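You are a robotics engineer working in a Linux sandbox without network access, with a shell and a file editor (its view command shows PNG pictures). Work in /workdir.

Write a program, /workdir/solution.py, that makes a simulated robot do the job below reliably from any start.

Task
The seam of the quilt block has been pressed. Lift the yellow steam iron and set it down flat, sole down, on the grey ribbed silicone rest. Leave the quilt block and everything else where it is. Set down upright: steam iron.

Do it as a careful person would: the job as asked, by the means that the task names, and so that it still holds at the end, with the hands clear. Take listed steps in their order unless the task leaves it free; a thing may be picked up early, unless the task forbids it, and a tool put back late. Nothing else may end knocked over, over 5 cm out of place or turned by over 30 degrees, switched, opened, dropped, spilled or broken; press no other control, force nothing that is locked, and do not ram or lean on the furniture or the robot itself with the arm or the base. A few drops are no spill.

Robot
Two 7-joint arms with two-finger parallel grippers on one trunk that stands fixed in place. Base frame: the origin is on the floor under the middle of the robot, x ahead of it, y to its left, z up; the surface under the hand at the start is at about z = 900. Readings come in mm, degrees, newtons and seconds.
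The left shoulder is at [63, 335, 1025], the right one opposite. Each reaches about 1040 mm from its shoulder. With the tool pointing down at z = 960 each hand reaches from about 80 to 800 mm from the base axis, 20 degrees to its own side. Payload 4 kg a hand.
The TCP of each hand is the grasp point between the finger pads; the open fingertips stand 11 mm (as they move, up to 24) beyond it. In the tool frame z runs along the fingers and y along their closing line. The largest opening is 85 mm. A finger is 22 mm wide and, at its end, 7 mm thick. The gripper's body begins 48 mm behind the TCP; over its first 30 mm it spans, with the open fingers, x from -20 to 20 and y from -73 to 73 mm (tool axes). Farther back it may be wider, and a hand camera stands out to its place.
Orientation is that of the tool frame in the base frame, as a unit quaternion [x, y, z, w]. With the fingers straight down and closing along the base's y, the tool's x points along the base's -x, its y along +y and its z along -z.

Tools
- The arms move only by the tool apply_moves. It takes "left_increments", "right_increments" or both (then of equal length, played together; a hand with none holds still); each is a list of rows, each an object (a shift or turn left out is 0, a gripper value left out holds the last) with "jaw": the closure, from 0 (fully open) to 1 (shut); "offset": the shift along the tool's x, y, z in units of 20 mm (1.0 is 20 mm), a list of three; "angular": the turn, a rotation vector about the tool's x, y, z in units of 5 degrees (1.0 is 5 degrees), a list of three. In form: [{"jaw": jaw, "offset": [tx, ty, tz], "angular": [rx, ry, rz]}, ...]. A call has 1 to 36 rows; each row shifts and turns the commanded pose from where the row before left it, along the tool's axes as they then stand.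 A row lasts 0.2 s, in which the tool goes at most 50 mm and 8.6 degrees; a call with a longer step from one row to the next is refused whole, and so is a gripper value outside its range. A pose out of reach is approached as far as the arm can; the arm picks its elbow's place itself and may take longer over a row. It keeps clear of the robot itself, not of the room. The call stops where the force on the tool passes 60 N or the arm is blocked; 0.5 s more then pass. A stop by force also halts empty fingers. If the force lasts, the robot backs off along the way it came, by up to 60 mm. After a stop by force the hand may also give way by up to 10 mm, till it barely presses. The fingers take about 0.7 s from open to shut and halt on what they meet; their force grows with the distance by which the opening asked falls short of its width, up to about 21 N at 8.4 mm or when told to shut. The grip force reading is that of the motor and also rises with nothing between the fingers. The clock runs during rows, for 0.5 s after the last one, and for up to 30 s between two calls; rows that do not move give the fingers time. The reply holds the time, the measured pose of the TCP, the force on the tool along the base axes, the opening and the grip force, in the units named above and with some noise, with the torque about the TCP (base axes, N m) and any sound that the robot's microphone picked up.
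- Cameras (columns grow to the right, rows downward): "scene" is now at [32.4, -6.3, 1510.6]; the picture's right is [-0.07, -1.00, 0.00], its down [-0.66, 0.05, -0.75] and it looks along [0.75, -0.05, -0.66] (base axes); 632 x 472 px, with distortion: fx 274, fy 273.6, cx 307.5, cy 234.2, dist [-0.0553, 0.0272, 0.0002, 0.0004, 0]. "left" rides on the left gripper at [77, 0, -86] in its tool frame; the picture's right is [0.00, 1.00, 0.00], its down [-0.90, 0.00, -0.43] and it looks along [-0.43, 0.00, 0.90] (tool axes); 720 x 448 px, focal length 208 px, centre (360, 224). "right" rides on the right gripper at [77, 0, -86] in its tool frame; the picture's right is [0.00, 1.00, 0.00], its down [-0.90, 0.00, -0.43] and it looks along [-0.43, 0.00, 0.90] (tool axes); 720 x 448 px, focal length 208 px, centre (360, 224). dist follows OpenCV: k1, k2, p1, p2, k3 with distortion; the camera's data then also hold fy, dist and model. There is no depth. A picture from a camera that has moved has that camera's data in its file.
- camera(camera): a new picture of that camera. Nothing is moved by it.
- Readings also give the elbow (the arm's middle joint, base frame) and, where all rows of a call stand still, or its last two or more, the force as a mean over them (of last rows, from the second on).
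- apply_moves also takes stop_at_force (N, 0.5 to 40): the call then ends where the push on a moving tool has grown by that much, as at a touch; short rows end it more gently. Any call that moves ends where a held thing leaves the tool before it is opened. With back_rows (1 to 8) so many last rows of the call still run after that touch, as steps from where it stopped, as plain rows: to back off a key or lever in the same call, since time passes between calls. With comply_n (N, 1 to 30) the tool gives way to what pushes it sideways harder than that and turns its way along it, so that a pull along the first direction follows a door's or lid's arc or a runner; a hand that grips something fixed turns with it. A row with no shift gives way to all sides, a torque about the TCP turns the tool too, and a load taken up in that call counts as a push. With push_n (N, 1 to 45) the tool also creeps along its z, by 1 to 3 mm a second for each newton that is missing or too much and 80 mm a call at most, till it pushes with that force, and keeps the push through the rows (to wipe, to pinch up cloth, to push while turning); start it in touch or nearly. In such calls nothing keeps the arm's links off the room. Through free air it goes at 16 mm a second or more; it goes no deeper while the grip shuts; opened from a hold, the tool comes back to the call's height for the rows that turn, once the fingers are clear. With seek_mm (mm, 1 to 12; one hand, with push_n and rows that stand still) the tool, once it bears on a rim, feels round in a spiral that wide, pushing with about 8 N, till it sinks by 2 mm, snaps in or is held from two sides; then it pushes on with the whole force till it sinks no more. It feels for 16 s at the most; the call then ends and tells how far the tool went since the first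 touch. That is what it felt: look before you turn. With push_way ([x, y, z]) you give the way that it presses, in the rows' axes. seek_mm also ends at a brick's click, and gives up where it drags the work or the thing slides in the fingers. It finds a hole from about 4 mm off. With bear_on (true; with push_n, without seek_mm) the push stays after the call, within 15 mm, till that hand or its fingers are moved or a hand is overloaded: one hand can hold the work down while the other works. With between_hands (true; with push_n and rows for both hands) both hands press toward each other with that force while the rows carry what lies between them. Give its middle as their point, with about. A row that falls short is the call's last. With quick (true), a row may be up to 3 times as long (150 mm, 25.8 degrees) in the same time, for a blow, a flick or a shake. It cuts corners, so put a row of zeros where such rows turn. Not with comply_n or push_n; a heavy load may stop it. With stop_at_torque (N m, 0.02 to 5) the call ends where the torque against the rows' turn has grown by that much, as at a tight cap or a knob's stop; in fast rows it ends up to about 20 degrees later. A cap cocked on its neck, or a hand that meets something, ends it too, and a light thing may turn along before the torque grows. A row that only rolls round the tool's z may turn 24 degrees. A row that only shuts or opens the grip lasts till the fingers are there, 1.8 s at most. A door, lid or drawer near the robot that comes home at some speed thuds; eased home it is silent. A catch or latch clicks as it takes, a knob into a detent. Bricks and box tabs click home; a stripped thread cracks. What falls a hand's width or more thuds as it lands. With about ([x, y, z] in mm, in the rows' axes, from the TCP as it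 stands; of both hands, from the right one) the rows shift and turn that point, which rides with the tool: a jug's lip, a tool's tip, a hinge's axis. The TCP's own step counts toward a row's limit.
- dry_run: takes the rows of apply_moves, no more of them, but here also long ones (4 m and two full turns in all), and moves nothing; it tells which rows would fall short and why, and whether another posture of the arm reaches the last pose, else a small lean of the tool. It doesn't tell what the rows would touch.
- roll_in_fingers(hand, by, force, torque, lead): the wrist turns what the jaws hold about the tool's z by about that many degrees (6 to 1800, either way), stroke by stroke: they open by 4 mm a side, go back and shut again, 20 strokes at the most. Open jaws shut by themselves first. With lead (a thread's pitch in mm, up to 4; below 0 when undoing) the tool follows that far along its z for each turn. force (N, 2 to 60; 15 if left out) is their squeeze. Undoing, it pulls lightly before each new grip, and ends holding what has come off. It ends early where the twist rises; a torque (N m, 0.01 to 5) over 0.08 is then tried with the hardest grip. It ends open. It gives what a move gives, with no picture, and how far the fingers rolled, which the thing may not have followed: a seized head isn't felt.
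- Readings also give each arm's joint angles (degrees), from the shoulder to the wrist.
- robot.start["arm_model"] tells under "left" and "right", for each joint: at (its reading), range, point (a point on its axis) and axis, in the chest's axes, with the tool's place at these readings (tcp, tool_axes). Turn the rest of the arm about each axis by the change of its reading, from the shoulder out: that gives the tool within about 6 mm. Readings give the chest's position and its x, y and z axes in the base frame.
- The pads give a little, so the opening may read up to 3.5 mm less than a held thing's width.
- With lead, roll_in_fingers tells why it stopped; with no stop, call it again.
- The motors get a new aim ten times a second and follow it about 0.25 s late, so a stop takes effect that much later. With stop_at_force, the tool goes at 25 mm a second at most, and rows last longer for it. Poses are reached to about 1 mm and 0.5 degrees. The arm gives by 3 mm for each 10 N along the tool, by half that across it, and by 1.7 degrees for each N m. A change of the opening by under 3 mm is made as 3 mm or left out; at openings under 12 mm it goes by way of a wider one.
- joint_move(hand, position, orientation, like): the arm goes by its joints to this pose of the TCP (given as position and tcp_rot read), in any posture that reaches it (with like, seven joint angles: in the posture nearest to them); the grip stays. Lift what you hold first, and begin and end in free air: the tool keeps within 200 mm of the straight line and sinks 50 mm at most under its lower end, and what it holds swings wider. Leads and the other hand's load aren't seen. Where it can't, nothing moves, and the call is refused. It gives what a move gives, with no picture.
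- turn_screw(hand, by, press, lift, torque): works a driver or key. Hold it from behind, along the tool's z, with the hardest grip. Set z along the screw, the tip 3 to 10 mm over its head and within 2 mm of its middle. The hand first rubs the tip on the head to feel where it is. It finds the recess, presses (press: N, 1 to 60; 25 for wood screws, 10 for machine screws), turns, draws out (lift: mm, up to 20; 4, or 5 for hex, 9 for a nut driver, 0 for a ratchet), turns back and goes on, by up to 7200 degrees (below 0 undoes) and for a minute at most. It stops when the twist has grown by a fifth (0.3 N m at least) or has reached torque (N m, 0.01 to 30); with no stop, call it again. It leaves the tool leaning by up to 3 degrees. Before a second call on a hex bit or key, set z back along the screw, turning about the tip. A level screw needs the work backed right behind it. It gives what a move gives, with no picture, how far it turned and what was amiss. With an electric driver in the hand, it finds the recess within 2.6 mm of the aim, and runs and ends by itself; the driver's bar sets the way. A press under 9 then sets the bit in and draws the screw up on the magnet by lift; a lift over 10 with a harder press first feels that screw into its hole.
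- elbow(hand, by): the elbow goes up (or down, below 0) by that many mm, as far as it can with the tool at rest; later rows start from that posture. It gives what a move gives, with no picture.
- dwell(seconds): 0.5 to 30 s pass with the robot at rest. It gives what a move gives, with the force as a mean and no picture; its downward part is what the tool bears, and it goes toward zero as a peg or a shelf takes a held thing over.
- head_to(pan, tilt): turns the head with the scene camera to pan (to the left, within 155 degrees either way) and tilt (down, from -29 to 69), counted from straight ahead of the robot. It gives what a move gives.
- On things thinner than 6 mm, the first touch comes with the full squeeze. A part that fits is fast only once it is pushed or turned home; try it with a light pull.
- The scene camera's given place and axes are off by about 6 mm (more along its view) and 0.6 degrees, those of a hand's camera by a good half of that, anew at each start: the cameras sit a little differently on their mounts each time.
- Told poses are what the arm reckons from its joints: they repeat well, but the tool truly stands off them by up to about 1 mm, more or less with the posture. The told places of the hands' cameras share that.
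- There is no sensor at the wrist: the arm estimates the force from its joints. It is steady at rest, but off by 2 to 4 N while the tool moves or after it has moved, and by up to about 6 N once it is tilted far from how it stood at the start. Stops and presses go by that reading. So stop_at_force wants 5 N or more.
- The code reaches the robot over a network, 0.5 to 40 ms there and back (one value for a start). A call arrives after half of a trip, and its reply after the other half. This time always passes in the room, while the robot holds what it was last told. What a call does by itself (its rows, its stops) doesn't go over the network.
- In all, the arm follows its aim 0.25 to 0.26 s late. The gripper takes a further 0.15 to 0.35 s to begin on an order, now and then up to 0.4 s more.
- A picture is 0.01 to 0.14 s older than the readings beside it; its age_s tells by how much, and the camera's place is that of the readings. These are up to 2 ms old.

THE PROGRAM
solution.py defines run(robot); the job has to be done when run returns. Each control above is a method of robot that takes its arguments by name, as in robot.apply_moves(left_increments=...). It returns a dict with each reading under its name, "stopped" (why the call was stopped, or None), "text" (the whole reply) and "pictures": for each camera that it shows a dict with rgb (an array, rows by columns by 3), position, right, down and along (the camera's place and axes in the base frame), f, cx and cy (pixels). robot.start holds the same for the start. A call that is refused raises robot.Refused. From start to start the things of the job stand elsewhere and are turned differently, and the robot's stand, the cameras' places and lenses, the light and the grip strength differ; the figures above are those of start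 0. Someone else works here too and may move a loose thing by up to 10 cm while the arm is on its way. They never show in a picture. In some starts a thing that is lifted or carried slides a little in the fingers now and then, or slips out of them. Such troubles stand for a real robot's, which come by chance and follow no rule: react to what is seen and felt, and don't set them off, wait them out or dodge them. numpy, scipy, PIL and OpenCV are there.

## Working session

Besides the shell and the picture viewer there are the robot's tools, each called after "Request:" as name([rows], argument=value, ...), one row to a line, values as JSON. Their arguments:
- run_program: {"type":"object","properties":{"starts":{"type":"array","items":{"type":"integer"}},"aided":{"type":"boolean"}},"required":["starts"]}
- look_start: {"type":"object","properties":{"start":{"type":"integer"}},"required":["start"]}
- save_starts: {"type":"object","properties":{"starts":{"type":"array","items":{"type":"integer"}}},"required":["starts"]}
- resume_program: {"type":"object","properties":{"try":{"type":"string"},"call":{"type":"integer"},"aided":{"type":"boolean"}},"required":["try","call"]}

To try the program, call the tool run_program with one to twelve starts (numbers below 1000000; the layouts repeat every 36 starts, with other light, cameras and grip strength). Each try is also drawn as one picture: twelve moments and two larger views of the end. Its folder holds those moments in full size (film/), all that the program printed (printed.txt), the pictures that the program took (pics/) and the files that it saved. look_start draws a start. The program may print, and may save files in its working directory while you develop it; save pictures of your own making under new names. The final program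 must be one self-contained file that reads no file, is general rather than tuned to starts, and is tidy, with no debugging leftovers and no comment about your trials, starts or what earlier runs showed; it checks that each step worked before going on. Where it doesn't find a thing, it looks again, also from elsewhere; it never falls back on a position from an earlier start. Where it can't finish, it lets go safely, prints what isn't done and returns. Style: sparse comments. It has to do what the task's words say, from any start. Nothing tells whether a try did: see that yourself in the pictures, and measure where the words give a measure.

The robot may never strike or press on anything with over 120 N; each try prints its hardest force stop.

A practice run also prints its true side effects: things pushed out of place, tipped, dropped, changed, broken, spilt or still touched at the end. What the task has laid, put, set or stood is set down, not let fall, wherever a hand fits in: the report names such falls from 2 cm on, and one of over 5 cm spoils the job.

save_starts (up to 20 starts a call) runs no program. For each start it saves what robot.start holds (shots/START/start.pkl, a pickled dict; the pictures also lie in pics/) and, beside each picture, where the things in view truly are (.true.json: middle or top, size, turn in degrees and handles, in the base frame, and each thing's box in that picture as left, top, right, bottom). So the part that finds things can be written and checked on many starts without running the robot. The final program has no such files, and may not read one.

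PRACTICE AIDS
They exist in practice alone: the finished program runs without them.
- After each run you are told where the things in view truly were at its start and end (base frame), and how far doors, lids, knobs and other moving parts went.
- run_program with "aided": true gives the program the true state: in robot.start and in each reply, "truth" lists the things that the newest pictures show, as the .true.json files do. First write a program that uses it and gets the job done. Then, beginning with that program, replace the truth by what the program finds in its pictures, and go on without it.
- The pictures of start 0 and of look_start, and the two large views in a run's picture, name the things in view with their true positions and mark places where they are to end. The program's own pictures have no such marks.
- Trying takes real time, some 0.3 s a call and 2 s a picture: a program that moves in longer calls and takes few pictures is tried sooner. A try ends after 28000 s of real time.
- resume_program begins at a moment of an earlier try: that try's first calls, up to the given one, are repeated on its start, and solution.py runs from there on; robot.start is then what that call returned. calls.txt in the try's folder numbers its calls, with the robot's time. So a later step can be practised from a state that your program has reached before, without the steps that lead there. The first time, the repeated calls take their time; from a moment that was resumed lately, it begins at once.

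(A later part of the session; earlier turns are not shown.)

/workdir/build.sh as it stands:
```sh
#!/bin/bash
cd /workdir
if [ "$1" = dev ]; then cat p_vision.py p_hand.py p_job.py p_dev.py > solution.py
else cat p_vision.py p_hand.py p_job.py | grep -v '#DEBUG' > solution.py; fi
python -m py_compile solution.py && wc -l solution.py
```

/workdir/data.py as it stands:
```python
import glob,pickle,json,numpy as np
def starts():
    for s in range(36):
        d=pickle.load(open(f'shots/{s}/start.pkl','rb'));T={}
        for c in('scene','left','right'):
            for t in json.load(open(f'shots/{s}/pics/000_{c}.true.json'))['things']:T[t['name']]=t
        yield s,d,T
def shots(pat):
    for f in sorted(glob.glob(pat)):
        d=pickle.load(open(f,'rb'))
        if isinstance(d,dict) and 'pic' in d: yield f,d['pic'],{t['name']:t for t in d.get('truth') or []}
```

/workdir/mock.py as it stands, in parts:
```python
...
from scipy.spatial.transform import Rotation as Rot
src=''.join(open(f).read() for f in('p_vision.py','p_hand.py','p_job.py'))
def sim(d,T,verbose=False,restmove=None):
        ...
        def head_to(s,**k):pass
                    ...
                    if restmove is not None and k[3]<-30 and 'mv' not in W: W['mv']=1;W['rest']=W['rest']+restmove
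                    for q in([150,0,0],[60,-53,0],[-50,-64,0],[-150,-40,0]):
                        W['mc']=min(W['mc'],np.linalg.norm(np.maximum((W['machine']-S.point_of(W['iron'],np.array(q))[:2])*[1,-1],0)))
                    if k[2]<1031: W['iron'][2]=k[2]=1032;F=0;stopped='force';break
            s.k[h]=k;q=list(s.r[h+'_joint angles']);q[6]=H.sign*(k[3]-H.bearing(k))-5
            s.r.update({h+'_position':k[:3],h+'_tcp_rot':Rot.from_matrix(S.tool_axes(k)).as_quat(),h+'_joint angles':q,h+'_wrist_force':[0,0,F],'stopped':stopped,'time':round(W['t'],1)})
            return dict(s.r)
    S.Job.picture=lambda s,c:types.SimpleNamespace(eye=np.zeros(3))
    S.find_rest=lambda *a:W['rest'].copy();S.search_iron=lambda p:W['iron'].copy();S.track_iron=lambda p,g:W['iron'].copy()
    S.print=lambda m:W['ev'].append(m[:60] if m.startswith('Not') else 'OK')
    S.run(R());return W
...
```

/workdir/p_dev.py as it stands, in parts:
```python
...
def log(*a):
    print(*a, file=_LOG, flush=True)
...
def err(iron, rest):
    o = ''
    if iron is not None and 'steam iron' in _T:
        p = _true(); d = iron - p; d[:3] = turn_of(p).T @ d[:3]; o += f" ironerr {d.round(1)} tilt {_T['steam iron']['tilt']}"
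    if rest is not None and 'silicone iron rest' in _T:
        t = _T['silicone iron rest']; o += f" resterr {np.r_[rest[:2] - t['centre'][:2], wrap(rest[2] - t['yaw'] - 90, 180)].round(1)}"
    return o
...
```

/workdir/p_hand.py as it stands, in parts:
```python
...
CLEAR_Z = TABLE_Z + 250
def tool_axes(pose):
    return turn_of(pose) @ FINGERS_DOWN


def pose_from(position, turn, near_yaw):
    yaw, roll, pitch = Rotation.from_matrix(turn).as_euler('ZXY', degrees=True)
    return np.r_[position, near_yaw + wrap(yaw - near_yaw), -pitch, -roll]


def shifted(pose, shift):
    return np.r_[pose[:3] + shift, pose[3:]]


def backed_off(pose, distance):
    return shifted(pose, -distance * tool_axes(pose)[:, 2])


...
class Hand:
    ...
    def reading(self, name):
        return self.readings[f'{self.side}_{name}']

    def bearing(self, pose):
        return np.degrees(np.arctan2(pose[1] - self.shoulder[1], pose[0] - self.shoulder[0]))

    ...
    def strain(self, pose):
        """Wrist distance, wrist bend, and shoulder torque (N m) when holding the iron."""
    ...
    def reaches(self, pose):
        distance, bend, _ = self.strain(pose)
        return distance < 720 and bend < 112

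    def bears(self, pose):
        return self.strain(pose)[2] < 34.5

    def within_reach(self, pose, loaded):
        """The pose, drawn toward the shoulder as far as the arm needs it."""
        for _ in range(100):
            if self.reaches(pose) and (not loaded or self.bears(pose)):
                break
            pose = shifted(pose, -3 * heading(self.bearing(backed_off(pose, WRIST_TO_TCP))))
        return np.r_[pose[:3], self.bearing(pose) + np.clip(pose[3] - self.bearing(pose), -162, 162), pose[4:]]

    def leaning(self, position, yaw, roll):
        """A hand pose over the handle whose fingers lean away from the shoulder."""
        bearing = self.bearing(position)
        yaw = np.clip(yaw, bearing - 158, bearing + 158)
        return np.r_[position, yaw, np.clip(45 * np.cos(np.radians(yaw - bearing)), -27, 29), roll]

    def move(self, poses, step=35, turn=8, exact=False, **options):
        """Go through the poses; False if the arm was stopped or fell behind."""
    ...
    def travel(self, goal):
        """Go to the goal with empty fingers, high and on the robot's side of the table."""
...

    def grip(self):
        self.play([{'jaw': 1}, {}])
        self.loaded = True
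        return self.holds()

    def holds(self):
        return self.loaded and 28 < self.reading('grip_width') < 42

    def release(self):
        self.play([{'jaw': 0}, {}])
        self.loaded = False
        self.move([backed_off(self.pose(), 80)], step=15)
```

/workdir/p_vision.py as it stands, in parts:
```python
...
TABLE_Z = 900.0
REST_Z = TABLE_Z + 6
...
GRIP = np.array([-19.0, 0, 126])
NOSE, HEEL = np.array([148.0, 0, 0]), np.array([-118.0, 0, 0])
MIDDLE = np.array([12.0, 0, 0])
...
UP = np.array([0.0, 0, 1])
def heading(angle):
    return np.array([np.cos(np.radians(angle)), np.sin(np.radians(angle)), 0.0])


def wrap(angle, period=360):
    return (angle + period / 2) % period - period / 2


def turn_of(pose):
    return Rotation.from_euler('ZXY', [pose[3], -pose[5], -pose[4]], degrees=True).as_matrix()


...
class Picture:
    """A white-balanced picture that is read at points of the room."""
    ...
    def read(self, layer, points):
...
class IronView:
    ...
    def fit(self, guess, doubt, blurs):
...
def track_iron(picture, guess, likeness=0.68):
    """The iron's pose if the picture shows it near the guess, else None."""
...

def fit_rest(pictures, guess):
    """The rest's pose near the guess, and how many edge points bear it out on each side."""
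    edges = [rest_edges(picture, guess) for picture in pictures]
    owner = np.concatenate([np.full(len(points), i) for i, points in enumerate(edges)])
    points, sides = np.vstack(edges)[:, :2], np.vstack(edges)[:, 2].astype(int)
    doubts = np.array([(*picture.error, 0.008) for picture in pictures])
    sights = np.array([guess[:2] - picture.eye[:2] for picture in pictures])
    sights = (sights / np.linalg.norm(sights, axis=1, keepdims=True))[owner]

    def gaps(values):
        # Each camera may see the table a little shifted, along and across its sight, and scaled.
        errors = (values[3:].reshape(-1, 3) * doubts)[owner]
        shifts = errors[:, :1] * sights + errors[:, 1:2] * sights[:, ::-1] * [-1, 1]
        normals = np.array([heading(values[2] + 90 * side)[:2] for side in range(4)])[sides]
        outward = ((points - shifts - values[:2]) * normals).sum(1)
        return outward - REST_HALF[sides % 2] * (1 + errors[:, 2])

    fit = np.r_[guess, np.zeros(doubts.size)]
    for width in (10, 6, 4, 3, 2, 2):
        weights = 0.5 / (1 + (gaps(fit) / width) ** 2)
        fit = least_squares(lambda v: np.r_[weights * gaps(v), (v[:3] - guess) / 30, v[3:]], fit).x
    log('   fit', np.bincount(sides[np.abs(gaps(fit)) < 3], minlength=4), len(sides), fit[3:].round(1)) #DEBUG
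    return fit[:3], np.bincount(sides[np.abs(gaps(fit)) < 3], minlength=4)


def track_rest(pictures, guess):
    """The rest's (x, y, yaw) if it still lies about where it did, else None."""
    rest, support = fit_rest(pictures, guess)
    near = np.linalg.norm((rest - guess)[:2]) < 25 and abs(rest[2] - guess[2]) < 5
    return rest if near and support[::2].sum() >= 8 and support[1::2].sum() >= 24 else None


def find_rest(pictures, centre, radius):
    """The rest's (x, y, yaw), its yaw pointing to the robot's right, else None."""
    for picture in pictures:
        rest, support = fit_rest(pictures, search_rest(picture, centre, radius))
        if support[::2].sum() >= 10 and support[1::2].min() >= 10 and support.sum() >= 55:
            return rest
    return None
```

```bash
cd /workdir && python - <<'E'
s=open('p_vision.py').read()
s=s.replace('''def fit_rest(pictures, guess):
''','''def fit_rest(pictures, guess, again=True):
''').replace('''    log('   fit',''','''    if again:
        return fit_rest(pictures, fit[:3], False)
    log('   fit',''')
open('p_vision.py','w').write(s)
E
cat > p_job.py <<'E'


class Trouble(Exception):
    """The job can't go on."""


def place_on(rest):
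    """The pose of the iron when it stands on the rest, with its cord away from the robot."""
    turn = turn_of(np.r_[0, 0, 0, rest[2], 0, 0])
    return np.r_[np.r_[rest[:2], REST_Z] + turn @ (GRIP - MIDDLE), rest[2], 0, 0]


def align(pictures, iron):
    """Set each camera right by where it sees the iron, so that the rest is measured against that."""
    for picture in pictures:
        seen = track_iron(picture, iron)
        log('   align', None if seen is None else (seen - iron).round(1)) #DEBUG
        if seen is not None and np.linalg.norm((seen - iron)[:3]) < 35:
            picture.eye, picture.error = picture.eye + (iron - seen)[:3], (5.0, 1.5)
    return pictures


class Job:
    # The iron travels along this lane, in front of where it stood, and crosses to the rest from
    # there. Its cord then trails behind the rest instead of curling under the sole.
    LANE_BACK, LANE_YAW = 235, -98

    def __init__(self, robot):
        self.robot = robot
        readings = dict(robot.start)
        self.left, self.right = Hand(robot, readings, 'left'), Hand(robot, readings, 'right')
        self.rest = self.origin = None

    def picture(self, camera):
        return Picture(self.robot.camera(camera=camera)['pictures'][camera])

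    def other(self, hand):
        return self.left if hand is self.right else self.right

    def stand_by(self, hand, clear_of=None):
        """Keep the hand off its own end of the rest, with its camera on it."""
        x, y, yaw = (350, -130 * hand.sign, -90) if self.rest is None else self.rest
        centre, outward = np.array([x, y, CLEAR_Z]), hand.sign * heading(yaw)
        distance = 280 if clear_of is None else max(280, (clear_of[:3] - centre) @ outward + 240)
        position = centre + distance * outward + 90 * heading(yaw + 90)
        return hand.travel(np.r_[position, yaw + 90 + 90 * hand.sign, 45, 15 * hand.sign])

    def views(self, hands):
        """Pictures of the table, from more and more places."""
        for pan, tilt in ((0, 48), (-25, 42), (25, 42), (0, 60)):
            self.robot.head_to(pan=pan, tilt=tilt)
            yield self.picture('scene')
        self.robot.head_to(pan=0, tilt=48)
        for hand in hands:
            yield self.picture(hand.side)

    def look_for(self, name, finder, hands):
        for picture in self.views(hands):
            found = finder(picture)
            if found is not None:
                log('found', name, found.round(0), err(*((found, None) if name == 'iron' else (None, found)))) #DEBUG
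                return found
        raise Trouble(f'the {name} is nowhere to be seen')

    def look_for_rest(self, hands):
        self.rest = self.look_for('rest', lambda picture: find_rest([picture], (450, 50), 450), hands)

    def follow_rest(self, pictures):
        """Find the rest again, where it was or near that; False if it doesn't show well enough."""
        rest = track_rest(pictures, self.rest)
        if rest is None:
            rest = find_rest(pictures, self.rest, 140)
        log('  rest', None if rest is None else rest.round(0), err(None, rest)) #DEBUG
        if rest is not None:
            self.rest = rest
        return rest is not None

    def is_placed(self, iron):
        """Whether the iron stands flat and squarely on the rest."""
        if np.linalg.norm((iron - place_on(self.rest))[:3]) > 45:
            return False
        pictures = [self.picture(camera) for camera in ('scene', 'left', 'right')]
        seen = [pose for pose in (track_iron(picture, iron) for picture in pictures) if pose is not None]
        log('  views', [err(p, None) for p in seen]) #DEBUG
        iron = np.mean(seen or [iron], 0)
        iron[2] = REST_Z + GRIP[2]
        if not self.follow_rest(align(pictures, iron)):
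            return False
        miss = iron - place_on(self.rest)
        along, across, _ = turn_of(iron).T @ miss[:3]
        log('check', round(along, 1), round(across, 1), miss[3:].round(1)) #DEBUG
        return abs(along) < 15 and abs(across) < 10 and abs(wrap(miss[3])) < 4 and np.hypot(*miss[4:]) < 2

    @staticmethod
    def landing(hand, goal, roll):
        """The hand pose at the goal, or else as near to it along the rest as the arm can bear."""
        for short in range(0, 300, 5):
            pose = hand.leaning(goal[:3] + short * hand.sign * heading(goal[3]), goal[3], roll)
            if hand.bears(pose) and hand.reaches(pose) and hand.reaches(shifted(pose, 30 * UP)):
                return pose
        return hand.within_reach(hand.leaning(goal[:3], goal[3], roll), True)

    def plan_grasp(self, iron, hands):
        """The hand, grasp and sideways lean with which the iron gets nearest to its place."""
        goal, plans = place_on(self.rest), []
        for hand in hands:
            for roll in range(-36, 38, 2):
                lean = np.r_[0, 0, 0, 0, hand.leaning(iron[:3], iron[3], roll)[4:]]
                grasp = pose_from(iron[:3], turn_of(iron) @ turn_of(lean), hand.bearing(iron))
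                if not hand.reaches(grasp) or abs(grasp[3] - hand.bearing(grasp)) > 160:
                    continue
                if hand is self.left and not (hand.bears(grasp) and abs(wrap(iron[3] - goal[3])) < 50):
                    continue
                short = np.linalg.norm((self.landing(hand, goal, roll) - goal)[:3])
                cost = short + abs(roll) + hand.strain(grasp)[2] + 40 * (not hand.reaches(backed_off(grasp, 40)))
                plans.append((cost, hand, grasp, roll))
        if not plans or np.hypot(*iron[4:]) > 35:
            raise Trouble("the iron's handle is out of reach")
        return min(plans, key=lambda plan: plan[0])[1:]

    def sight(self, hand, iron, tolerance):
        """The iron's pose from close by, or None if it is no longer where it was."""
        for camera in (hand.side, 'scene'):
            seen = track_iron(self.picture(camera), iron)
            log('  sight', camera, None if seen is None else seen.round(0), err(seen, None)) #DEBUG
            if seen is not None:
                return seen if np.linalg.norm((seen - iron)[:2]) < tolerance else None
        return None

    def pick(self, iron):
        """Grip the handle; returns the hand and its sideways lean, or None."""
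        hand, grasp, roll = self.plan_grasp(iron, (self.left, self.right))
        self.stand_by(self.other(hand), iron)
        if not hand.travel(backed_off(grasp, 100)):
            return None
        iron = self.sight(hand, iron, 45)
        if iron is None:
            return None
        _, grasp, roll = self.plan_grasp(iron, (hand,))
        if (hand.move([backed_off(grasp, 60)], step=15)
                and hand.move([grasp], step=10, exact=True, stop_at_force=15)
                and self.sight(hand, iron, 14) is not None and hand.grip()):
            return hand, roll
        hand.release()
        return None

    def held_iron(self, hand):
        """The iron's pose in the fingers, where it may have swung or slid."""
        pose, picture = hand.pose(), self.picture(hand.side)
        for pitch in (0, -12, 12, -24, 24):
            iron = track_iron(picture, np.r_[pose[:4], pitch, 0])
            if iron is not None and np.linalg.norm((iron - pose)[:3]) < 50:
                closing = tool_axes(pose)[:, 1]
                iron = shifted(iron, closing * (closing @ (pose - iron)[:3]))
                log('  held', iron.round(0), (turn_of(iron).T @ (pose - iron)[:3]).round(0), err(iron, None)) #DEBUG
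                return iron
        log('  held: not seen') #DEBUG
        iron = track_iron(self.picture('scene'), np.r_[pose[:4], -5, 0])
        return np.r_[pose[:4], 0, 0] if iron is None else np.r_[pose[:3], iron[3:]]

    def lift(self, hand):
        """Take the weight, draw the iron in to where the arm can bear it, and raise it."""
        start = shifted(hand.pose(), 10 * UP)
        near = start.copy()
        while not hand.bears(near) and near[0] > 300:
            near[0] -= 5
        raised = shifted(near, [-30 * (near[0] < start[0]), 0, 12])
        return hand.move([start, near, raised], step=8, exact=True) and hand.holds()

    def swing(self, hand, roll):
        """Turn the iron into the lane, clear of what stands beside its old place, drawing the cord straight."""
        x, y, z, first_yaw = self.origin[:4]
        stages = [(190, 0, 0), (250, 50, 0.3), (280, 90, 0.58), (270, 140, 0.81), (self.LANE_BACK, 160, 1)]
        pose = hand.pose()
        way = [hand.leaning([x - back, y - aside, z + 20], first_yaw + share * (self.LANE_YAW - first_yaw), roll)
               for back, aside, share in stages]
        way = [p for p in way if p[3] < pose[3] - 15 or p[0] < pose[0] - 30]
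        return hand.carry([np.r_[pose[:2], z + 20, pose[3:]]] + way)

    def poses_over(self, hand, iron, roll):
        """Hand poses with the iron hanging just over its place, and standing on it."""
        pose, goal = hand.pose(), place_on(self.rest)
        along, _, height = turn_of(iron).T @ (pose - iron)[:3]
        goal = shifted(goal, along * heading(goal[3]) + height * UP)
        goal[3] += np.clip(wrap(pose[3] - iron[3]), -5, 5) * 0
        landing = self.landing(hand, goal, roll)
        toe = NOSE if iron[4] < 0 else HEEL
        lever = GRIP + [along, 0, height] - toe
        tipped = turn_of(np.r_[landing[:4], iron[4], 0]) - turn_of(np.r_[landing[:4], 0, 0])
        return shifted(landing, tipped @ lever + 20 * UP), landing

    def bring_over(self, hand, roll):
        """Carry the iron over the rest, wherever that now is; returns the hand poses there, or None."""
        observer, lane = self.other(hand), self.origin[0] - self.LANE_BACK
        arrived = False
        for _ in range(8):
            pose, iron = hand.pose(), self.held_iron(hand)
            if not self.follow_rest(align([self.picture('scene'), self.picture(observer.side)], iron)):
                if not hand.carry([hand.leaning([lane, *pose[1:3]], self.LANE_YAW, roll)]):
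                    return None
                self.look_for_rest([observer])
                self.robot.head_to(pan=0, tilt=48)
                pose, arrived = hand.pose(), False
            hover, landing = self.poses_over(hand, iron, roll)
            miss = hand.within_reach(hover, True) - pose
            log('over', landing.round(0), 'short', np.linalg.norm((landing - place_on(self.rest))[:2]).round(0), 'hover', (hover - landing).round(0), 'miss', miss.round(0)) #DEBUG
            if arrived and np.linalg.norm(miss[:2]) < 15 and abs(miss[3]) < 3:
                return hover, landing
            self.stand_by(observer, pose if pose[0] < lane - 100 else None)
            z = max(pose[2], hover[2])
            way = [np.r_[pose[:2], z, pose[3:]], np.r_[hover[:2], z, hover[3:]]]
            if not arrived or np.linalg.norm(miss[:2]) > 45:
                x = min(lane, max(pose[0], hover[0] + 120))
                way[1:1] = [hand.leaning([x, y, z], self.LANE_YAW, roll) for y in (pose[1], hover[1] + 20)]
            if not hand.carry(way):
                return None
            arrived = True
        return None

    def set_down(self, hand, hover, landing):
        """Lower the iron onto its low end and let it settle about that, until the rest bears it."""
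        hanging = hand.reading('wrist_force')[2]
        hand.move([hover, shifted(hover, -10 * UP)], step=8, exact=True)
        way = [shifted(hover, -20 * UP), landing, shifted(landing, -15 * UP)]
        for _ in range(4):
            hand.move([p for p in way if p[2] < hand.pose()[2]], step=4, exact=True, stop_at_force=11)
            borne = hand.reading('wrist_force')[2] - hanging
            pitch = self.held_iron(hand)[4]
            log('down', round(borne, 1), round(pitch, 1), (hand.pose() - landing).round(0)) #DEBUG
            if not hand.holds() or (borne > 8 and abs(pitch) < 2.5) or borne > 30:
                break

    def let_go(self, hand):
        """Open the hand, once whatever lies below bears the iron."""
        if hand.holds() and hand.reading('wrist_force')[2] < -8:
            pose = hand.pose()
            hand.move([np.r_[pose[:2], TABLE_Z + GRIP[2] - 20, pose[3:]]], step=5, exact=True, stop_at_force=11)
        hand.release()

    def do(self):
        hands = (self.left, self.right)
        for hand in hands:
            self.stand_by(hand)
        self.look_for_rest(hands)
        for attempts_left in range(8, -1, -1):
            iron = self.look_for('iron', search_iron, hands)
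            if self.is_placed(iron):
                return
            held = self.pick(iron) if attempts_left else None
            if held:
                hand, roll = held
                if self.origin is None:
                    self.origin = hand.pose()
                carried = self.lift(hand) and (iron[3] < -45 or self.swing(hand, roll))
                poses = self.bring_over(hand, roll) if carried else None
                if poses:
                    self.set_down(hand, *poses)
                self.let_go(hand)
            for hand in hands:
                self.stand_by(hand)
        raise Trouble('the iron would not stand squarely on the rest')


def run(robot):
    job = Job(robot)
    try:
        job.do()
        print('The iron stands flat on its rest.')
    except (Trouble, robot.Refused) as reason:
        for hand in (job.left, job.right):
            if hand.loaded:
                job.let_go(hand)
        print(f'Not done: the iron is not confirmed to stand on its rest, because {reason}.')
E
python - <<'E'
import re
s=open('/workdir/p_job.py').read()
s=s.replace("        goal[3] += np.clip(wrap(pose[3] - iron[3]), -5, 5) * 0\n","")
open('/workdir/p_job.py','w').write(s)
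s=open('/workdir/p_hand.py').read()
s=s.replace('''    def grip(self):''','''    def carry(self, poses):
        return self.move(poses, step=15, turn=5) and self.holds()

    def grip(self):''')
open('/workdir/p_hand.py','w').write(s)
s=open('/workdir/mock.py').read()
s=s.replace("S.find_rest=lambda *a:W['rest'].copy();","S.track_rest=S.find_rest=lambda *a:W['rest'].copy();")
open('/workdir/mock.py','w').write(s)
E
python mock.py
```

```text
0 [493.  36. -83.] 49 machine 73 r29/26 short0 OK
1 [395.  35. -82.] 45 machine 73 r29/8 short0 OK
2 [361.  33. -99.] 44 machine 73 r29/-0 short0 OK
3 [ 420.   32. -105.] 45 machine 73 r29/10 short0 OK
4 [410.  30. -98.] 44 machine 73 r29/12 short0 OK
5 [ 388. -177.  -89.] 48 machine 73 LIMr(558,93,-170) r29/6 short0 OK
6 [418. 181. -63.] 47 machine 73 r29/8 short0 OK
7 [389. 142. -88.] 46 machine 73 r29/8 short0 OK
8 [418. 327. -98.] 64 machine 73 r29/24 short110 l5/-0 short0 OK
9 [380. 218. -94.] 47 machine 73 r29/10 short0 OK
10 [419. 250. -74.] 61 machine 73 r29/10 short65 l25/-0 short0 OK
11 [473.  65. -73.] 62 machine 73 r29/26 short30 l29/-0 short0 OK
12 [398.  97. -87.] 44 machine 73 r29/-0 short0 OK
13 [410. 214. -71.] 47 machine 73 r29/10 short10 OK
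14 [ 436.   37. -103.] 46 machine 73 r29/24 short0 OK
15 [449.  26. -74.] 48 machine 73 r29/26 short0 OK
16 [398. -47. -88.] 45 machine 73 r29/8 short0 OK
17 [407.  71. -55.] 46 machine 73 r29/8 short0 OK
18 [ 462.  257. -100.] 62 machine 73 r29/10 short55 l3/-0 short0 OK
19 [ 443.  267. -116.] 69 machine 73 r29/24 short65 l3/-0 short0 OK
20 [430.  92. -70.] 45 machine 73 r29/8 short0 OK
21 [ 475.  211. -103.] 63 machine 73 r29/24 short40 l4/-0 short0 OK
22 [469. 108. -89.] 45 machine 73 r29/10 short0 OK
23 [ 390. -138.  -86.] 43 machine 73 r29/6 short0 OK
24 [ 385. -123.  -89.] 44 machine 73 r29/6 short0 OK
25 [ 347.  210. -111.] 60 machine 73 r29/-0 short0 l10/-0 short0 OK
26 [376. 259. -79.] 47 machine 73 r29/-0 short0 OK
27 [450. 157. -99.] 46 machine 73 r29/8 short0 OK
28 [401.  96. -62.] 46 machine 73 r29/10 short0 OK
29 [ 367. -123.  -90.] 42 machine 73 r29/-0 short0 OK
30 [ 364.  221. -112.] 61 machine 73 r29/-0 short0 l7/-0 short0 OK
31 [355. 145. -53.] 47 machine 73 r29/-0 short0 OK
32 [394.  86. -82.] 44 machine 73 r29/-0 short0 OK
33 [411. 211. -84.] 47 machine 73 r29/8 short0 OK
34 [ 484.  195. -101.] 64 machine 73 r29/28 short45 l7/-0 short0 OK
35 [441. 184. -75.] 63 machine 73 r29/28 short39 l28/-0 short0 OK
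```

```bash
cd /workdir && ./build.sh dev
```

```text
720 solution.py
```

Request:
run_program(starts=[13,8,31,5], aided=true)

```text
start 13: the program ran to its end; ended at 132 s after 74 calls; force stops 0; side effects: none; picture: runs/017_start13/film.png
truly, at the start (base frame, mm): steam iron middle [841.0, -90.0, 997.0], turned 52.0 degrees; silicone iron rest middle [410.0, 214.0, 903.0], turned -161.0 degrees; iron cord middle [619.0, 215.0, 921.0]
truly, at the end (base frame, mm): steam iron middle [411.0, 223.0, 980.0], turned -71.0 degrees; silicone iron rest middle [410.0, 214.0, 903.0], turned -161.0 degrees; iron heat dial middle [368.0, 340.0, 1056.0], turned to 0.0 degrees (shut 0.0, open 210.0); iron filler lid middle [439.0, 136.0, 1016.0], turned to -0.0 degrees (shut 0.0, open 88.0); iron cord middle [545.0, 435.0, 919.0]; iron steam button middle [426.0, 200.0, 1046.0], slid to -0.0 (shut 0.0, open 4.0); iron spray button middle [407.0, 193.0, 1045.0], slid to -0.0 (shut 0.0, open 4.0); sewn centre patches middle [833.0, -31.0, 926.0], its own corners [[799.0, -5.0, 926.0], [810.0, -68.0, 926.0], [867.0, -58.0, 926.0], [857.0, 5.0, 926.0]], 100% lying open; started quilt block middle [852.0, -41.0, 926.0], its own corners [[750.0, 32.0, 926.0], [779.0, -143.0, 926.0], [954.0, -114.0, 930.0], [925.0, 61.0, 926.0]], 100% lying open; sewn leaf patch middle [876.0, -25.0, 926.0], its own corners [[858.0, 5.0, 926.0], [868.0, -58.0, 926.0], [894.0, -54.0, 926.0], [883.0, 9.0, 926.0]], 100% lying open; pressing board middle [884.0, 40.0, 914.0], turned -91.0 degrees; iron plug middle [750.0, 558.0, 955.0], turned 0.0 degrees; checked fabric strip middle [683.0, -332.0, 903.0], its own corners [[638.0, -301.0, 903.0], [638.0, -339.0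, 903.0], [729.0, -360.0, 903.0], [728.0, -323.0, 903.0]], 100% lying open; flowered fabric strip middle [684.0, -337.0, 904.0], its own corners [[639.0, -307.0, 904.0], [640.0, -344.0, 904.0], [730.0, -365.0, 903.0], [729.0, -328.0, 903.0]], 100% lying open; dotted fabric strip middle [686.0, -340.0, 906.0], its own corners [[637.0, -317.0, 906.0], [642.0, -352.0, 903.0], [735.0, -363.0, 904.0], [729.0, -326.0, 903.0]], 100% lying open; leaf print cotton middle [766.0, 419.0, 912.0], its own corners [[711.0, 376.0, 903.0], [737.0, 305.0, 905.0], [881.0, 403.0, 908.0], [768.0, 563.0, 900.0]], 52% lying open
truly, parts that move: thread tension dial turns from -90 (shut) to 90 (open) degrees: -0 at the start, -0 to -0 on the way, -0 at the end; presser foot lever turns from 0 (shut) to 50 (open) degrees: 49.4 at the start, 49.4 to 49.4 on the way, 49.4 at the end; iron heat dial turns from 0 (shut) to 210 (open) degrees: 0 at the start, 0 to 0 on the way, 0 at the end; iron steam button slides from 0 (shut) to 4 (open) mm: -0 at the start, -0 to -0 on the way, -0 at the end; iron spray button slides from 0 (shut) to 4 (open) mm: -0 at the start, -0 to -0 on the way, -0 at the end; iron filler lid turns from 0 (shut) to 88 (open) degrees: -0 at the start, -0 to -0 on the way, -0 at the end; bobbin cover slides from 0 (shut) to 45 (open) mm: 0 at the start, 0 to 0 on the way, 0 at the end; needle bar slides from 0 (shut) to 24 (open) mm: 0.1 at the start, 0.1 to 0.1 on the way, 0.1 at the end
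The iron stands flat on its rest.

start 8: the program ran to its end; ended at 131 s after 73 calls; force stops 0; side effects: none; picture: runs/017_start8/film.png
truly, at the start (base frame, mm): steam iron middle [891.0, -90.0, 997.0], turned 52.0 degrees; silicone iron rest middle [418.0, 327.0, 903.0], turned 172.0 degrees; iron cord middle [669.0, 215.0, 921.0]; checked fabric strip middle [733.0, -332.0, 903.0], its own corners [[688.0, -301.0, 903.0], [688.0, -339.0, 903.0], [779.0, -360.0, 903.0], [778.0, -323.0, 903.0]], 100% lying open; flowered fabric strip middle [734.0, -337.0, 904.0], its own corners [[689.0, -307.0, 904.0], [690.0, -344.0, 904.0], [780.0, -365.0, 903.0], [779.0, -328.0, 903.0]], 100% lying open; dotted fabric strip middle [736.0, -340.0, 906.0], its own corners [[687.0, -317.0, 906.0], [692.0, -352.0, 903.0], [785.0, -363.0, 904.0], [779.0, -326.0, 903.0]], 100% lying open
truly, at the end (base frame, mm): steam iron middle [419.0, 336.0, 977.0], turned -99.0 degrees; silicone iron rest middle [418.0, 327.0, 903.0], turned 172.0 degrees; iron heat dial middle [437.0, 459.0, 1053.0], turned to 0.0 degrees (shut 0.0, open 210.0); iron spray button middle [405.0, 311.0, 1042.0], slid to -0.0 (shut 0.0, open 4.0); iron steam button middle [425.0, 308.0, 1042.0], slid to -0.0 (shut 0.0, open 4.0); iron filler lid middle [405.0, 246.0, 1012.0], turned to -0.0 degrees (shut 0.0, open 88.0); iron cord middle [618.0, 602.0, 896.0]; iron plug middle [800.0, 558.0, 955.0], turned 0.0 degrees
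truly, parts that move: thread tension dial turns from -90 (shut) to 90 (open) degrees: -0 at the start, -0 to -0 on the way, -0 at the end; iron heat dial turns from 0 (shut) to 210 (open) degrees: 0 at the start, 0 to 0 on the way, 0 at the end; iron steam button slides from 0 (shut) to 4 (open) mm: -0 at the start, -0 to -0 on the way, -0 at the end; iron spray button slides from 0 (shut) to 4 (open) mm: -0 at the start, -0 to -0 on the way, -0 at the end; iron filler lid turns from 0 (shut) to 88 (open) degrees: -0 at the start, -0 to -0 on the way, -0 at the end; bobbin cover slides from 0 (shut) to 45 (open) mm: 0 at the start, 0 to 0 on the way, 0 at the end
The iron stands flat on its rest.

start 31: the program ran to its end; ended at 109 s after 59 calls; force stops 0; side effects: pressing board was pushed out of place; leaf cotton was pushed out of place; picture: runs/017_start31/film.png
truly, at the start (base frame, mm): steam iron middle [791.0, -140.0, 997.0], turned 52.0 degrees; silicone iron rest middle [355.0, 145.0, 903.0], turned -143.0 degrees; iron cord middle [569.0, 165.0, 921.0]; iron heat dial middle [714.0, -237.0, 1073.0], turned to 0.0 degrees (shut 0.0, open 210.0)
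truly, at the end (base frame, mm): steam iron middle [347.0, 155.0, 977.0], turned -53.0 degrees; silicone iron rest middle [355.0, 145.0, 903.0], turned -143.0 degrees; iron heat dial middle [271.0, 253.0, 1053.0], turned to 0.0 degrees (shut 0.0, open 210.0); iron filler lid middle [402.0, 82.0, 1012.0], turned to -0.0 degrees (shut 0.0, open 88.0); iron cord middle [432.0, 480.0, 920.0]; iron steam button middle [372.0, 140.0, 1042.0], slid to -0.0 (shut 0.0, open 4.0); iron spray button middle [355.0, 127.0, 1042.0], slid to -0.0 (shut 0.0, open 4.0); started quilt block middle [822.0, 171.0, 926.0], its own corners [[788.0, 292.0, 926.0], [701.0, 137.0, 926.0], [856.0, 51.0, 930.0], [943.0, 206.0, 926.0]], 100% lying open; sewn centre patches middle [813.0, 190.0, 926.0], its own corners [[803.0, 233.0, 926.0], [772.0, 177.0, 926.0], [823.0, 148.0, 926.0], [854.0, 204.0, 926.0]], 100% lying open; sewn leaf patch middle [851.0, 169.0, 926.0], its own corners [[855.0, 204.0, 926.0], [824.0, 147.0, 926.0], [847.0, 135.0, 926.0], [878.0, 191.0, 926.0]], 100% lying open; checked fabric strip middle [633.0, -382.0, 903.0], its own corners [[588.0, -351.0, 903.0], [588.0, -389.0, 903.0], [679.0, -410.0, 903.0], [678.0, -373.0, 903.0]], 100% lying open; flowered fabric strip middle [634.0, -387.0, 904.0], its own corners [[589.0, -357.0, 904.0], [590.0, -394.0, 904.0], [680.0, -415.0, 903.0], [679.0, -378.0, 903.0]], 100% lying open; dotted fabric strip middle [636.0, -390.0, 906.0], its own corners [[587.0, -367.0, 906.0], [592.0, -402.0, 903.0], [685.0, -413.0, 904.0], [679.0, -376.0, 903.0]], 100% lying open
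truly, parts that move: iron heat dial turns from 0 (shut) to 210 (open) degrees: 0 at the start, 0 to 0 on the way, 0 at the end; thread tension dial turns from -90 (shut) to 90 (open) degrees: -0 at the start, -0 to -0 on the way, -0 at the end; presser foot lever turns from 0 (shut) to 50 (open) degrees: 49.4 at the start, 49.4 to 49.4 on the way, 49.4 at the end; needle bar slides from 0 (shut) to 24 (open) mm: 0.1 at the start, 0.1 to 0.1 on the way, 0.1 at the end; bobbin cover slides from 0 (shut) to 45 (open) mm: 0 at the start, 0 to 0 on the way, 0 at the end; iron spray button slides from 0 (shut) to 4 (open) mm: -0 at the start, -0 to -0 on the way, -0 at the end; iron steam button slides from 0 (shut) to 4 (open) mm: -0 at the start, -0 to -0 on the way, -0 at the end; iron filler lid turns from 0 (shut) to 88 (open) degrees: -0 at the start, -0 to -0 on the way, -0 at the end
The iron stands flat on its rest.

start 5: the program ran to its end; ended at 118 s after 55 calls; force stops 0; side effects: none; picture: runs/017_start5/film.png
truly, at the start (base frame, mm): steam iron middle [841.0, -140.0, 997.0], turned 52.0 degrees; silicone iron rest middle [388.0, -177.0, 903.0], turned 1.0 degrees; checked fabric strip middle [683.0, -382.0, 903.0], its own corners [[638.0, -351.0, 903.0], [638.0, -389.0, 903.0], [729.0, -410.0, 903.0], [728.0, -373.0, 903.0]], 100% lying open; flowered fabric strip middle [684.0, -387.0, 904.0], its own corners [[639.0, -357.0, 904.0], [640.0, -394.0, 904.0], [730.0, -415.0, 903.0], [729.0, -378.0, 903.0]], 100% lying open; dotted fabric strip middle [686.0, -390.0, 906.0], its own corners [[637.0, -367.0, 906.0], [642.0, -402.0, 903.0], [735.0, -413.0, 904.0], [729.0, -376.0, 903.0]], 100% lying open; iron heat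 dial middle [764.0, -237.0, 1073.0], turned to 0.0 degrees (shut 0.0, open 210.0); pale dotted fabric strip middle [683.0, -467.0, 903.0], its own corners [[629.0, -433.0, 903.0], [628.0, -470.0, 903.0], [737.0, -499.0, 903.0], [738.0, -461.0, 903.0]], 100% lying open; pale flowered fabric strip middle [685.0, -471.0, 904.0], its own corners [[627.0, -444.0, 904.0], [631.0, -481.0, 903.0], [742.0, -496.0, 903.0], [739.0, -458.0, 903.0]], 100% lying open; plain fabric strip middle [686.0, -475.0, 905.0], its own corners [[628.0, -451.0, 907.0], [632.0, -486.0, 903.0], [744.0, -498.0, 903.0], [740.0, -461.0, 904.0]], 100% lying open; iron cord middle [619.0, 165.0, 921.0]; dark striped fabric strip middle [683.0, -551.0, 903.0], its own corners [[616.0, -518.0, 903.0], [615.0, -554.0, 903.0], [750.0, -582.0, 904.0], [751.0, -545.0, 904.0]], 100% lying open; dark leafy fabric strip middle [684.0, -557.0, 905.0], its own corners [[618.0, -521.0, 904.0], [616.0, -557.0, 903.0], [750.0, -588.0, 903.0], [752.0, -552.0, 905.0]], 100% lying open; thread tension dial middle [807.0, -546.0, 1140.0], turned to -0.0 degrees (shut -90.0, open 90.0)
truly, at the end (base frame, mm): steam iron middle [379.0, -162.0, 977.0], turned -89.0 degrees; silicone iron rest middle [388.0, -177.0, 903.0], turned 1.0 degrees; iron heat dial middle [376.0, -38.0, 1053.0], turned to 0.0 degrees (shut 0.0, open 210.0); iron filler lid middle [381.0, -253.0, 1012.0], turned to -0.0 degrees (shut 0.0, open 88.0); iron steam button middle [390.0, -189.0, 1042.0], slid to -0.0 (shut 0.0, open 4.0); iron spray button middle [369.0, -189.0, 1042.0], slid to -0.0 (shut 0.0, open 4.0); iron cord middle [594.0, 270.0, 917.0]; pale dotted fabric strip middle [683.0, -467.0, 903.0], its own corners [[629.0,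 -433.0, 903.0], [628.0, -470.0, 903.0], [737.0, -499.0, 903.0], [738.0, -461.0, 903.0]], 100% lying open; plain fabric strip middle [686.0, -475.0, 905.0], its own corners [[628.0, -451.0, 906.0], [632.0, -486.0, 903.0], [744.0, -498.0, 903.0], [740.0, -461.0, 904.0]], 100% lying open; pale flowered fabric strip middle [685.0, -471.0, 904.0], its own corners [[627.0, -444.0, 904.0], [631.0, -481.0, 903.0], [742.0, -496.0, 903.0], [739.0, -458.0, 903.0]], 100% lying open; dotted fabric strip middle [686.0, -390.0, 906.0], its own corners [[637.0, -367.0, 906.0], [642.0, -402.0, 903.0], [735.0, -413.0, 904.0], [729.0, -376.0, 903.0]], 100% lying open; flowered fabric strip middle [684.0, -387.0, 904.0], its own corners [[639.0, -357.0, 904.0], [640.0, -394.0, 904.0], [730.0, -415.0, 903.0], [729.0, -378.0, 903.0]], 100% lying open; checked fabric strip middle [683.0, -382.0, 903.0], its own corners [[638.0, -351.0, 903.0], [638.0, -389.0, 903.0], [729.0, -410.0, 903.0], [728.0, -373.0, 903.0]], 100% lying open; dark striped fabric strip middle [683.0, -551.0, 903.0], its own corners [[616.0, -518.0, 903.0], [615.0, -554.0, 903.0], [750.0, -582.0, 904.0], [751.0, -545.0, 904.0]], 100% lying open; dark leafy fabric strip middle [684.0, -557.0, 905.0], its own corners [[618.0, -521.0, 904.0], [616.0, -557.0, 903.0], [750.0, -588.0, 903.0], [752.0, -552.0, 905.0]], 100% lying open; thread tension dial middle [807.0, -546.0, 1140.0], turned to -0.0 degrees (shut -90.0, open 90.0)
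truly, parts that move: iron heat dial turns from 0 (shut) to 210 (open) degrees: 0 at the start, 0 to 0 on the way, 0 at the end; thread tension dial turns from -90 (shut) to 90 (open) degrees: -0 at the start, -0 to -0 on the way, -0 at the end; presser foot lever turns from 0 (shut) to 50 (open) degrees: 49.4 at the start, 49.4 to 49.4 on the way, 49.4 at the end; iron steam button slides from 0 (shut) to 4 (open) mm: -0 at the start, -0 to -0 on the way, -0 at the end; iron filler lid turns from 0 (shut) to 88 (open) degrees: -0 at the start, -0 to -0 on the way, -0 at the end; bobbin cover slides from 0 (shut) to 45 (open) mm: 0 at the start, 0 to 0 on the way, 0 at the end; iron spray button slides from 0 (shut) to 4 (open) mm: -0 at the start, -0 to -0 on the way, -0 at the end
The iron stands flat on its rest.
```

```bash
cd /workdir && cat > lg.sh <<'E'
#!/bin/bash
# compact log: lg.sh run [from] [to]
sed -E 's/ miss \[[-0. 1]*\]//; s/ +/ /g; s/\[ /[/g; s/\.( |\])/\1/g; s/\(right hand\).*//; s/\(left hand\).*//' runs/$1/log.txt | awk '/^ \[[0-9]/{printf "%s",$0;next}{print}' | cut -c1-190 | sed -n "${2:-1},${3:-999}p"
E
chmod +x lg.sh; ./lg.sh 017_start31 1 45
```

```text
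 move left 4.4 [440 411 1151 -90 45 -15] F [0.2, -2.6, -3.4] w 85.2 [551 101 20] 
 move right 8.7 [440 -410 1150 90 45 15] F [-1.2, -2.0, 1.4] w 85.2 [549 101 20] 
 [1 scene] fit [21 52 14 40] 127 [0 0 -1]
found rest [345 135 -54] resterr [-10 -9.8 -0.6]
 [2 scene]found iron [772 -170 1045 52 0 0] ironerr [-16.9 -3.6 -7.3 -0.5 0 0.1] tilt 0
 move left 16.5 [251 413 1150 -53 45 -15] F [-0.5, 0.5, -2.8] w 85.2 [401 104 7] 
 move right 20.2 [741 -208 1132 52 29 0] F [-0.2, -0.7, 1.5] w 85.2 [697 83 34] 
 [3 right] sight right [779 -152 1061 52 -1 -0] ironerr [2.5 2.2 8.6 -0.5 -1.2 -0.5] tilt 0
 move right 21.7 [762 -174 1114 52 28 -1] F [-0.8, -1.2, 0.6] w 85.2 [712 85 36] 
 move right 24.6 [779 -152 1060 52 28 -0] F [0.6, -2.5, 0.6] w 85.2 [704 77 37] 
 [4 right] sight right [778 -152 1061 52 0 -0] ironerr [1.5 2.4 8.9 -0.3 0.5 -0.3] tilt 0
 move right 30.6 [710 -152 1083 51 27 -0] F [-0.9, -1.8, -14.6] w 35.5 [656 70 33] 
 move right 39.2 [508 -284 1077 -64 14 -0] miss [-1 0 -2 -0 -0 -0] F [-0.3, -0.3, -15.5] w 35.5 [553 78 22] 
 move right 42.1 [544 -314 1077 -98 -9 -0] miss [-1 -1 -2 0 -0 -0] F [-1.4, -1.6, -14.7] w 35.5 [594 83 24] 
 [5 right] held [545 -308 1059 -96 12 -0] [10 -0 17] ironerr [5.5 1.3 3.1 0.1 -0 0.3] tilt 12
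 [6 scene] [7 left] align [-12.5 -6.2 -5.2 -0.6 -0.2 0.8]
 align None
 fit [42 102 28 80] 255 [0.5 -1.1 0.1 -3.1 -0.2 -3.5]
 rest [357 143 -53] resterr [2.1 -1.8 -0.3]
over [345 160 1049 -53 -18 0] short 10.0 hover [-19 26 40 0 0 0] miss [-219 500 11 45 -9 0]
 move right 50.9 [536 179 1103 -99 -27 -0] miss [1 -5 15 -1 -0 -0] F [-2.7, -10.6, 2.1] w 34.8 [686 77 34] 
 move right 52.5 [492 202 1092 -88 -25 0] miss [167 17 3 -34 -7 0] F [-0.4, -1.8, -1.0] w 0.0 [688 80 34] stopped in row 5 
 move right 56.1 [494 168 1164 -88 -25 0] F [-0.4, -1.7, 0.5] w 85.2 [709 92 33] 
 move right 64.0 [538 -17 1151 115 41 14] F [-1.0, -1.4, 0.5] w 85.2 [629 86 28] 
 move right 65.4 [596 -27 1150 127 45 15] F [-0.6, -1.6, 0.1] w 85.2 [712 108 33] 
 [8 scene]found iron [498 219 1024 -92 1 1] ironerr [8.8 -1.3 -5.7 -1 0.2 1.4] tilt 1
 move left 74.0 [501 239 1122 -92 11 1] F [0.9, -1.1, -3.0] w 85.2 [600 91 22] 
 [9 left] sight left [499 234 1023 -91 1 -0] ironerr [-6 -0.9 -6.1 -0.1 0.1 0.6] tilt 1
 move left 75.5 [499 245 1082 -91 11 0] F [-0.5, -0.1, -0.8] w 85.2 [569 82 22] 
 move left 78.4 [498 233 1023 -91 10 -0] F [0.2, 0.6, -0.1] w 85.2 [532 72 22] 
 [10 left] sight left [500 233 1021 -91 3 0] ironerr [-5.3 -0.2 -8.8 -0.1 1.4 0.8] tilt 1
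 move left 82.0 [499 234 1045 -91 10 -0] F [-0.3, 0.4, -16.7] w 34.1 [545 75 22] 
 [11 left] held [499 235 1038 -91 -2 0] [0 -0 8] ironerr [-5.1 -0.2 -11.2 -0.2 2.9 0.7] tilt 5
 [12 scene] [13 right] align [-2.8 -15.8 8.3 -0.7 -3 0.2]
 align [-0.9 -10.1 24.9 0.7 -4 0.5]
 fit [42 51 26 74] 206 [-2 0.6 -2.4 -2.8 -0.3 -6.2]
 rest [353 152 -53] resterr [-1.7 7.3 -0 ]
over [335 177 1040 -53 29 0] short 0.0 hover [2 -3 25 0 0 0] miss [-162 -60 19 38 19 0]
 move left 87.9 [337 174 1065 -53 29 -0] F [-0.6, 0.0, -17.3] w 34.1 [363 52 9] 
 [14 left] held [338 174 1058 -53 -5 1] [-1 -0 7] ironerr [-2.5 -0.3 -6 -0.2 -0.3 0.7] tilt 5
 [15 scene] [16 right] align [-4.3 -11.6 6.3 -0.8 -0.1 -1.2]
 align [3 -5.8 21.2 -0.3 -1.8 -0.3]
 fit [42 55 1 55] 154 [-0.9 0.4 -1.1 -1.7 -0.1 -3.9]
 rest [350 148 -53] resterr [-4.7 3.1 0 ]
over [331 174 1039 -53 29 0] short 1.0 hover [8 -10 35 0 0 0] miss [1 -11 9 0 -0 0]
```

View /workdir/runs/017_start31/film.png

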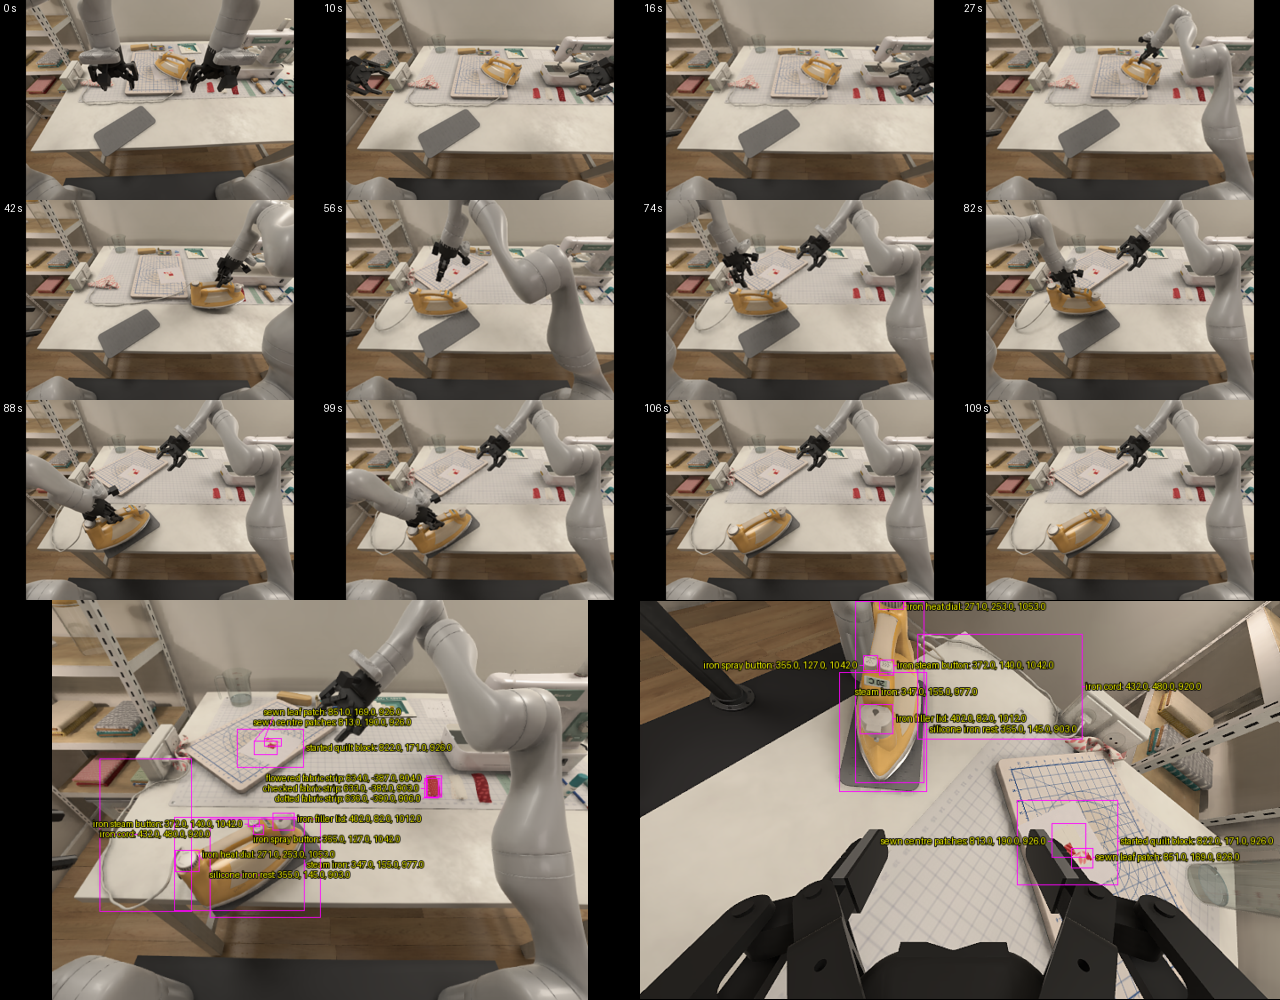

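```bash
cd /workdir && python - <<'E'
from data import *
import cv2
ims=[]
for s,d,T in starts():
    if s in(0,8,13,31,5,20):
        for c in('right',):
            ims.append(cv2.resize(d['pictures'][c]['rgb'][168:448,160:560],None,fx=1.4,fy=1.4))
cv2.imwrite('pics/a.png',np.vstack([np.hstack(ims[:3]),np.hstack(ims[3:])])[...,::-1])
E
./lg.sh 017_start5 | grep -E 'sight|held|align|rest|check|down|views'
```

```text
found rest [386 -186 -89] resterr [-2.1 -9.4 -0 ]
 [3 right] sight right [827 -157 1052 52 0 -0] ironerr [-3 0.3 0.1 -0.5 0.1 -0.3] tilt 0
 [4 right] sight right [826 -158 1052 52 1 -1] ironerr [-4.1 1 0.1 -0.4 0.6 -0.6] tilt 0
 [6 right] sight right [549 -300 1025 -76 -2 -1] ironerr [-1.6 -2.2 -2.7 -0.7 -3 0.2] tilt 1
 [7 right] sight right [549 -299 1026 -76 2 -1] ironerr [-2.6 -1.9 -1.5 -0.7 1.3 0.3] tilt 1
 [8 right] held [549 -299 1039 -76 -1 -0] [2 -0 8] ironerr [-1.8 -0.6 -3 -0.9 1.7 -0.1] tilt 3
 [9 scene] [10 left] align [8 -16.2 -5.6 0.2 -1.6 0.3]
 align [4.7 -15.6 -16.1 1.2 -4.2 0.6]
 rest [381 -171 -89] resterr [-7.1 5.6 0.4]
 [11 right] held [380 -141 1063 -88 -4 7] [3 -0 1] ironerr [-3.3 -0.2 0.5 0.2 0.7 1.3] tilt 7
 [12 scene] [13 left] align [2.2 -14.2 -4.4 -0.4 -0.3 -1.9]
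 align [0.4 -3.7 0.1 -0.2 0.9 -0.1]
 rest [386 -172 -89] resterr [-1.7 4.8 0.4]
 [14 right] held [385 -142 1038 -88 -0 7] [3 -0 1] ironerr [-3.3 0.5 0.6 -0 0.3 1.8] tilt 6
down 2.2 -0.2 [-1 -1 6 0 0 -0]
 [15 right] held [386 -140 1039 -88 -0 7] [3 -0 0] ironerr [-3 -0.3 1.1 -0.1 0.3 0.9] tilt 6
down 2.8 -0.2 [0 1 6 -0 -0 0]
 [16 right] held [385 -140 1038 -88 -1 6] [3 -0 1] ironerr [-3 -0.1 1.6 -0.1 -0.4 1.3] tilt 5
down 5.0 -0.6 [-0 1 6 0 0 -0]
 [17 right] held [386 -141 1039 -88 -1 7] [3 -0 1] ironerr [-2.4 0.2 1.3 -0.1 -0.5 1.5] tilt 5
down 4.8 -1.0 [-0 0 7 0 -0 -0]
 [19 scene] [20 left] [21 right] views [' ironerr [10.9 2.5 -5.2 -0.1 -0.1 -0.2] tilt 0', ' ironerr [-0.8 0.6 2.4 0.9 0.8 1.7] tilt 0', ' ironerr [0.3 0 2.6 0 -0.1 0.4] tilt 0']
 align [1.5 -7.4 -5 -0.4 -0.3 -0.8]
 align [-0.5 4.4 2.6 0.7 0.6 1.1]
 align [-1.1 3.2 2.4 -0.2 -0.3 -0.2]
 rest [388 -179 -89] resterr [-0.2 -2.3 0.1]
check -2.0 -7.5 [0.2 0.2 0.7]
```

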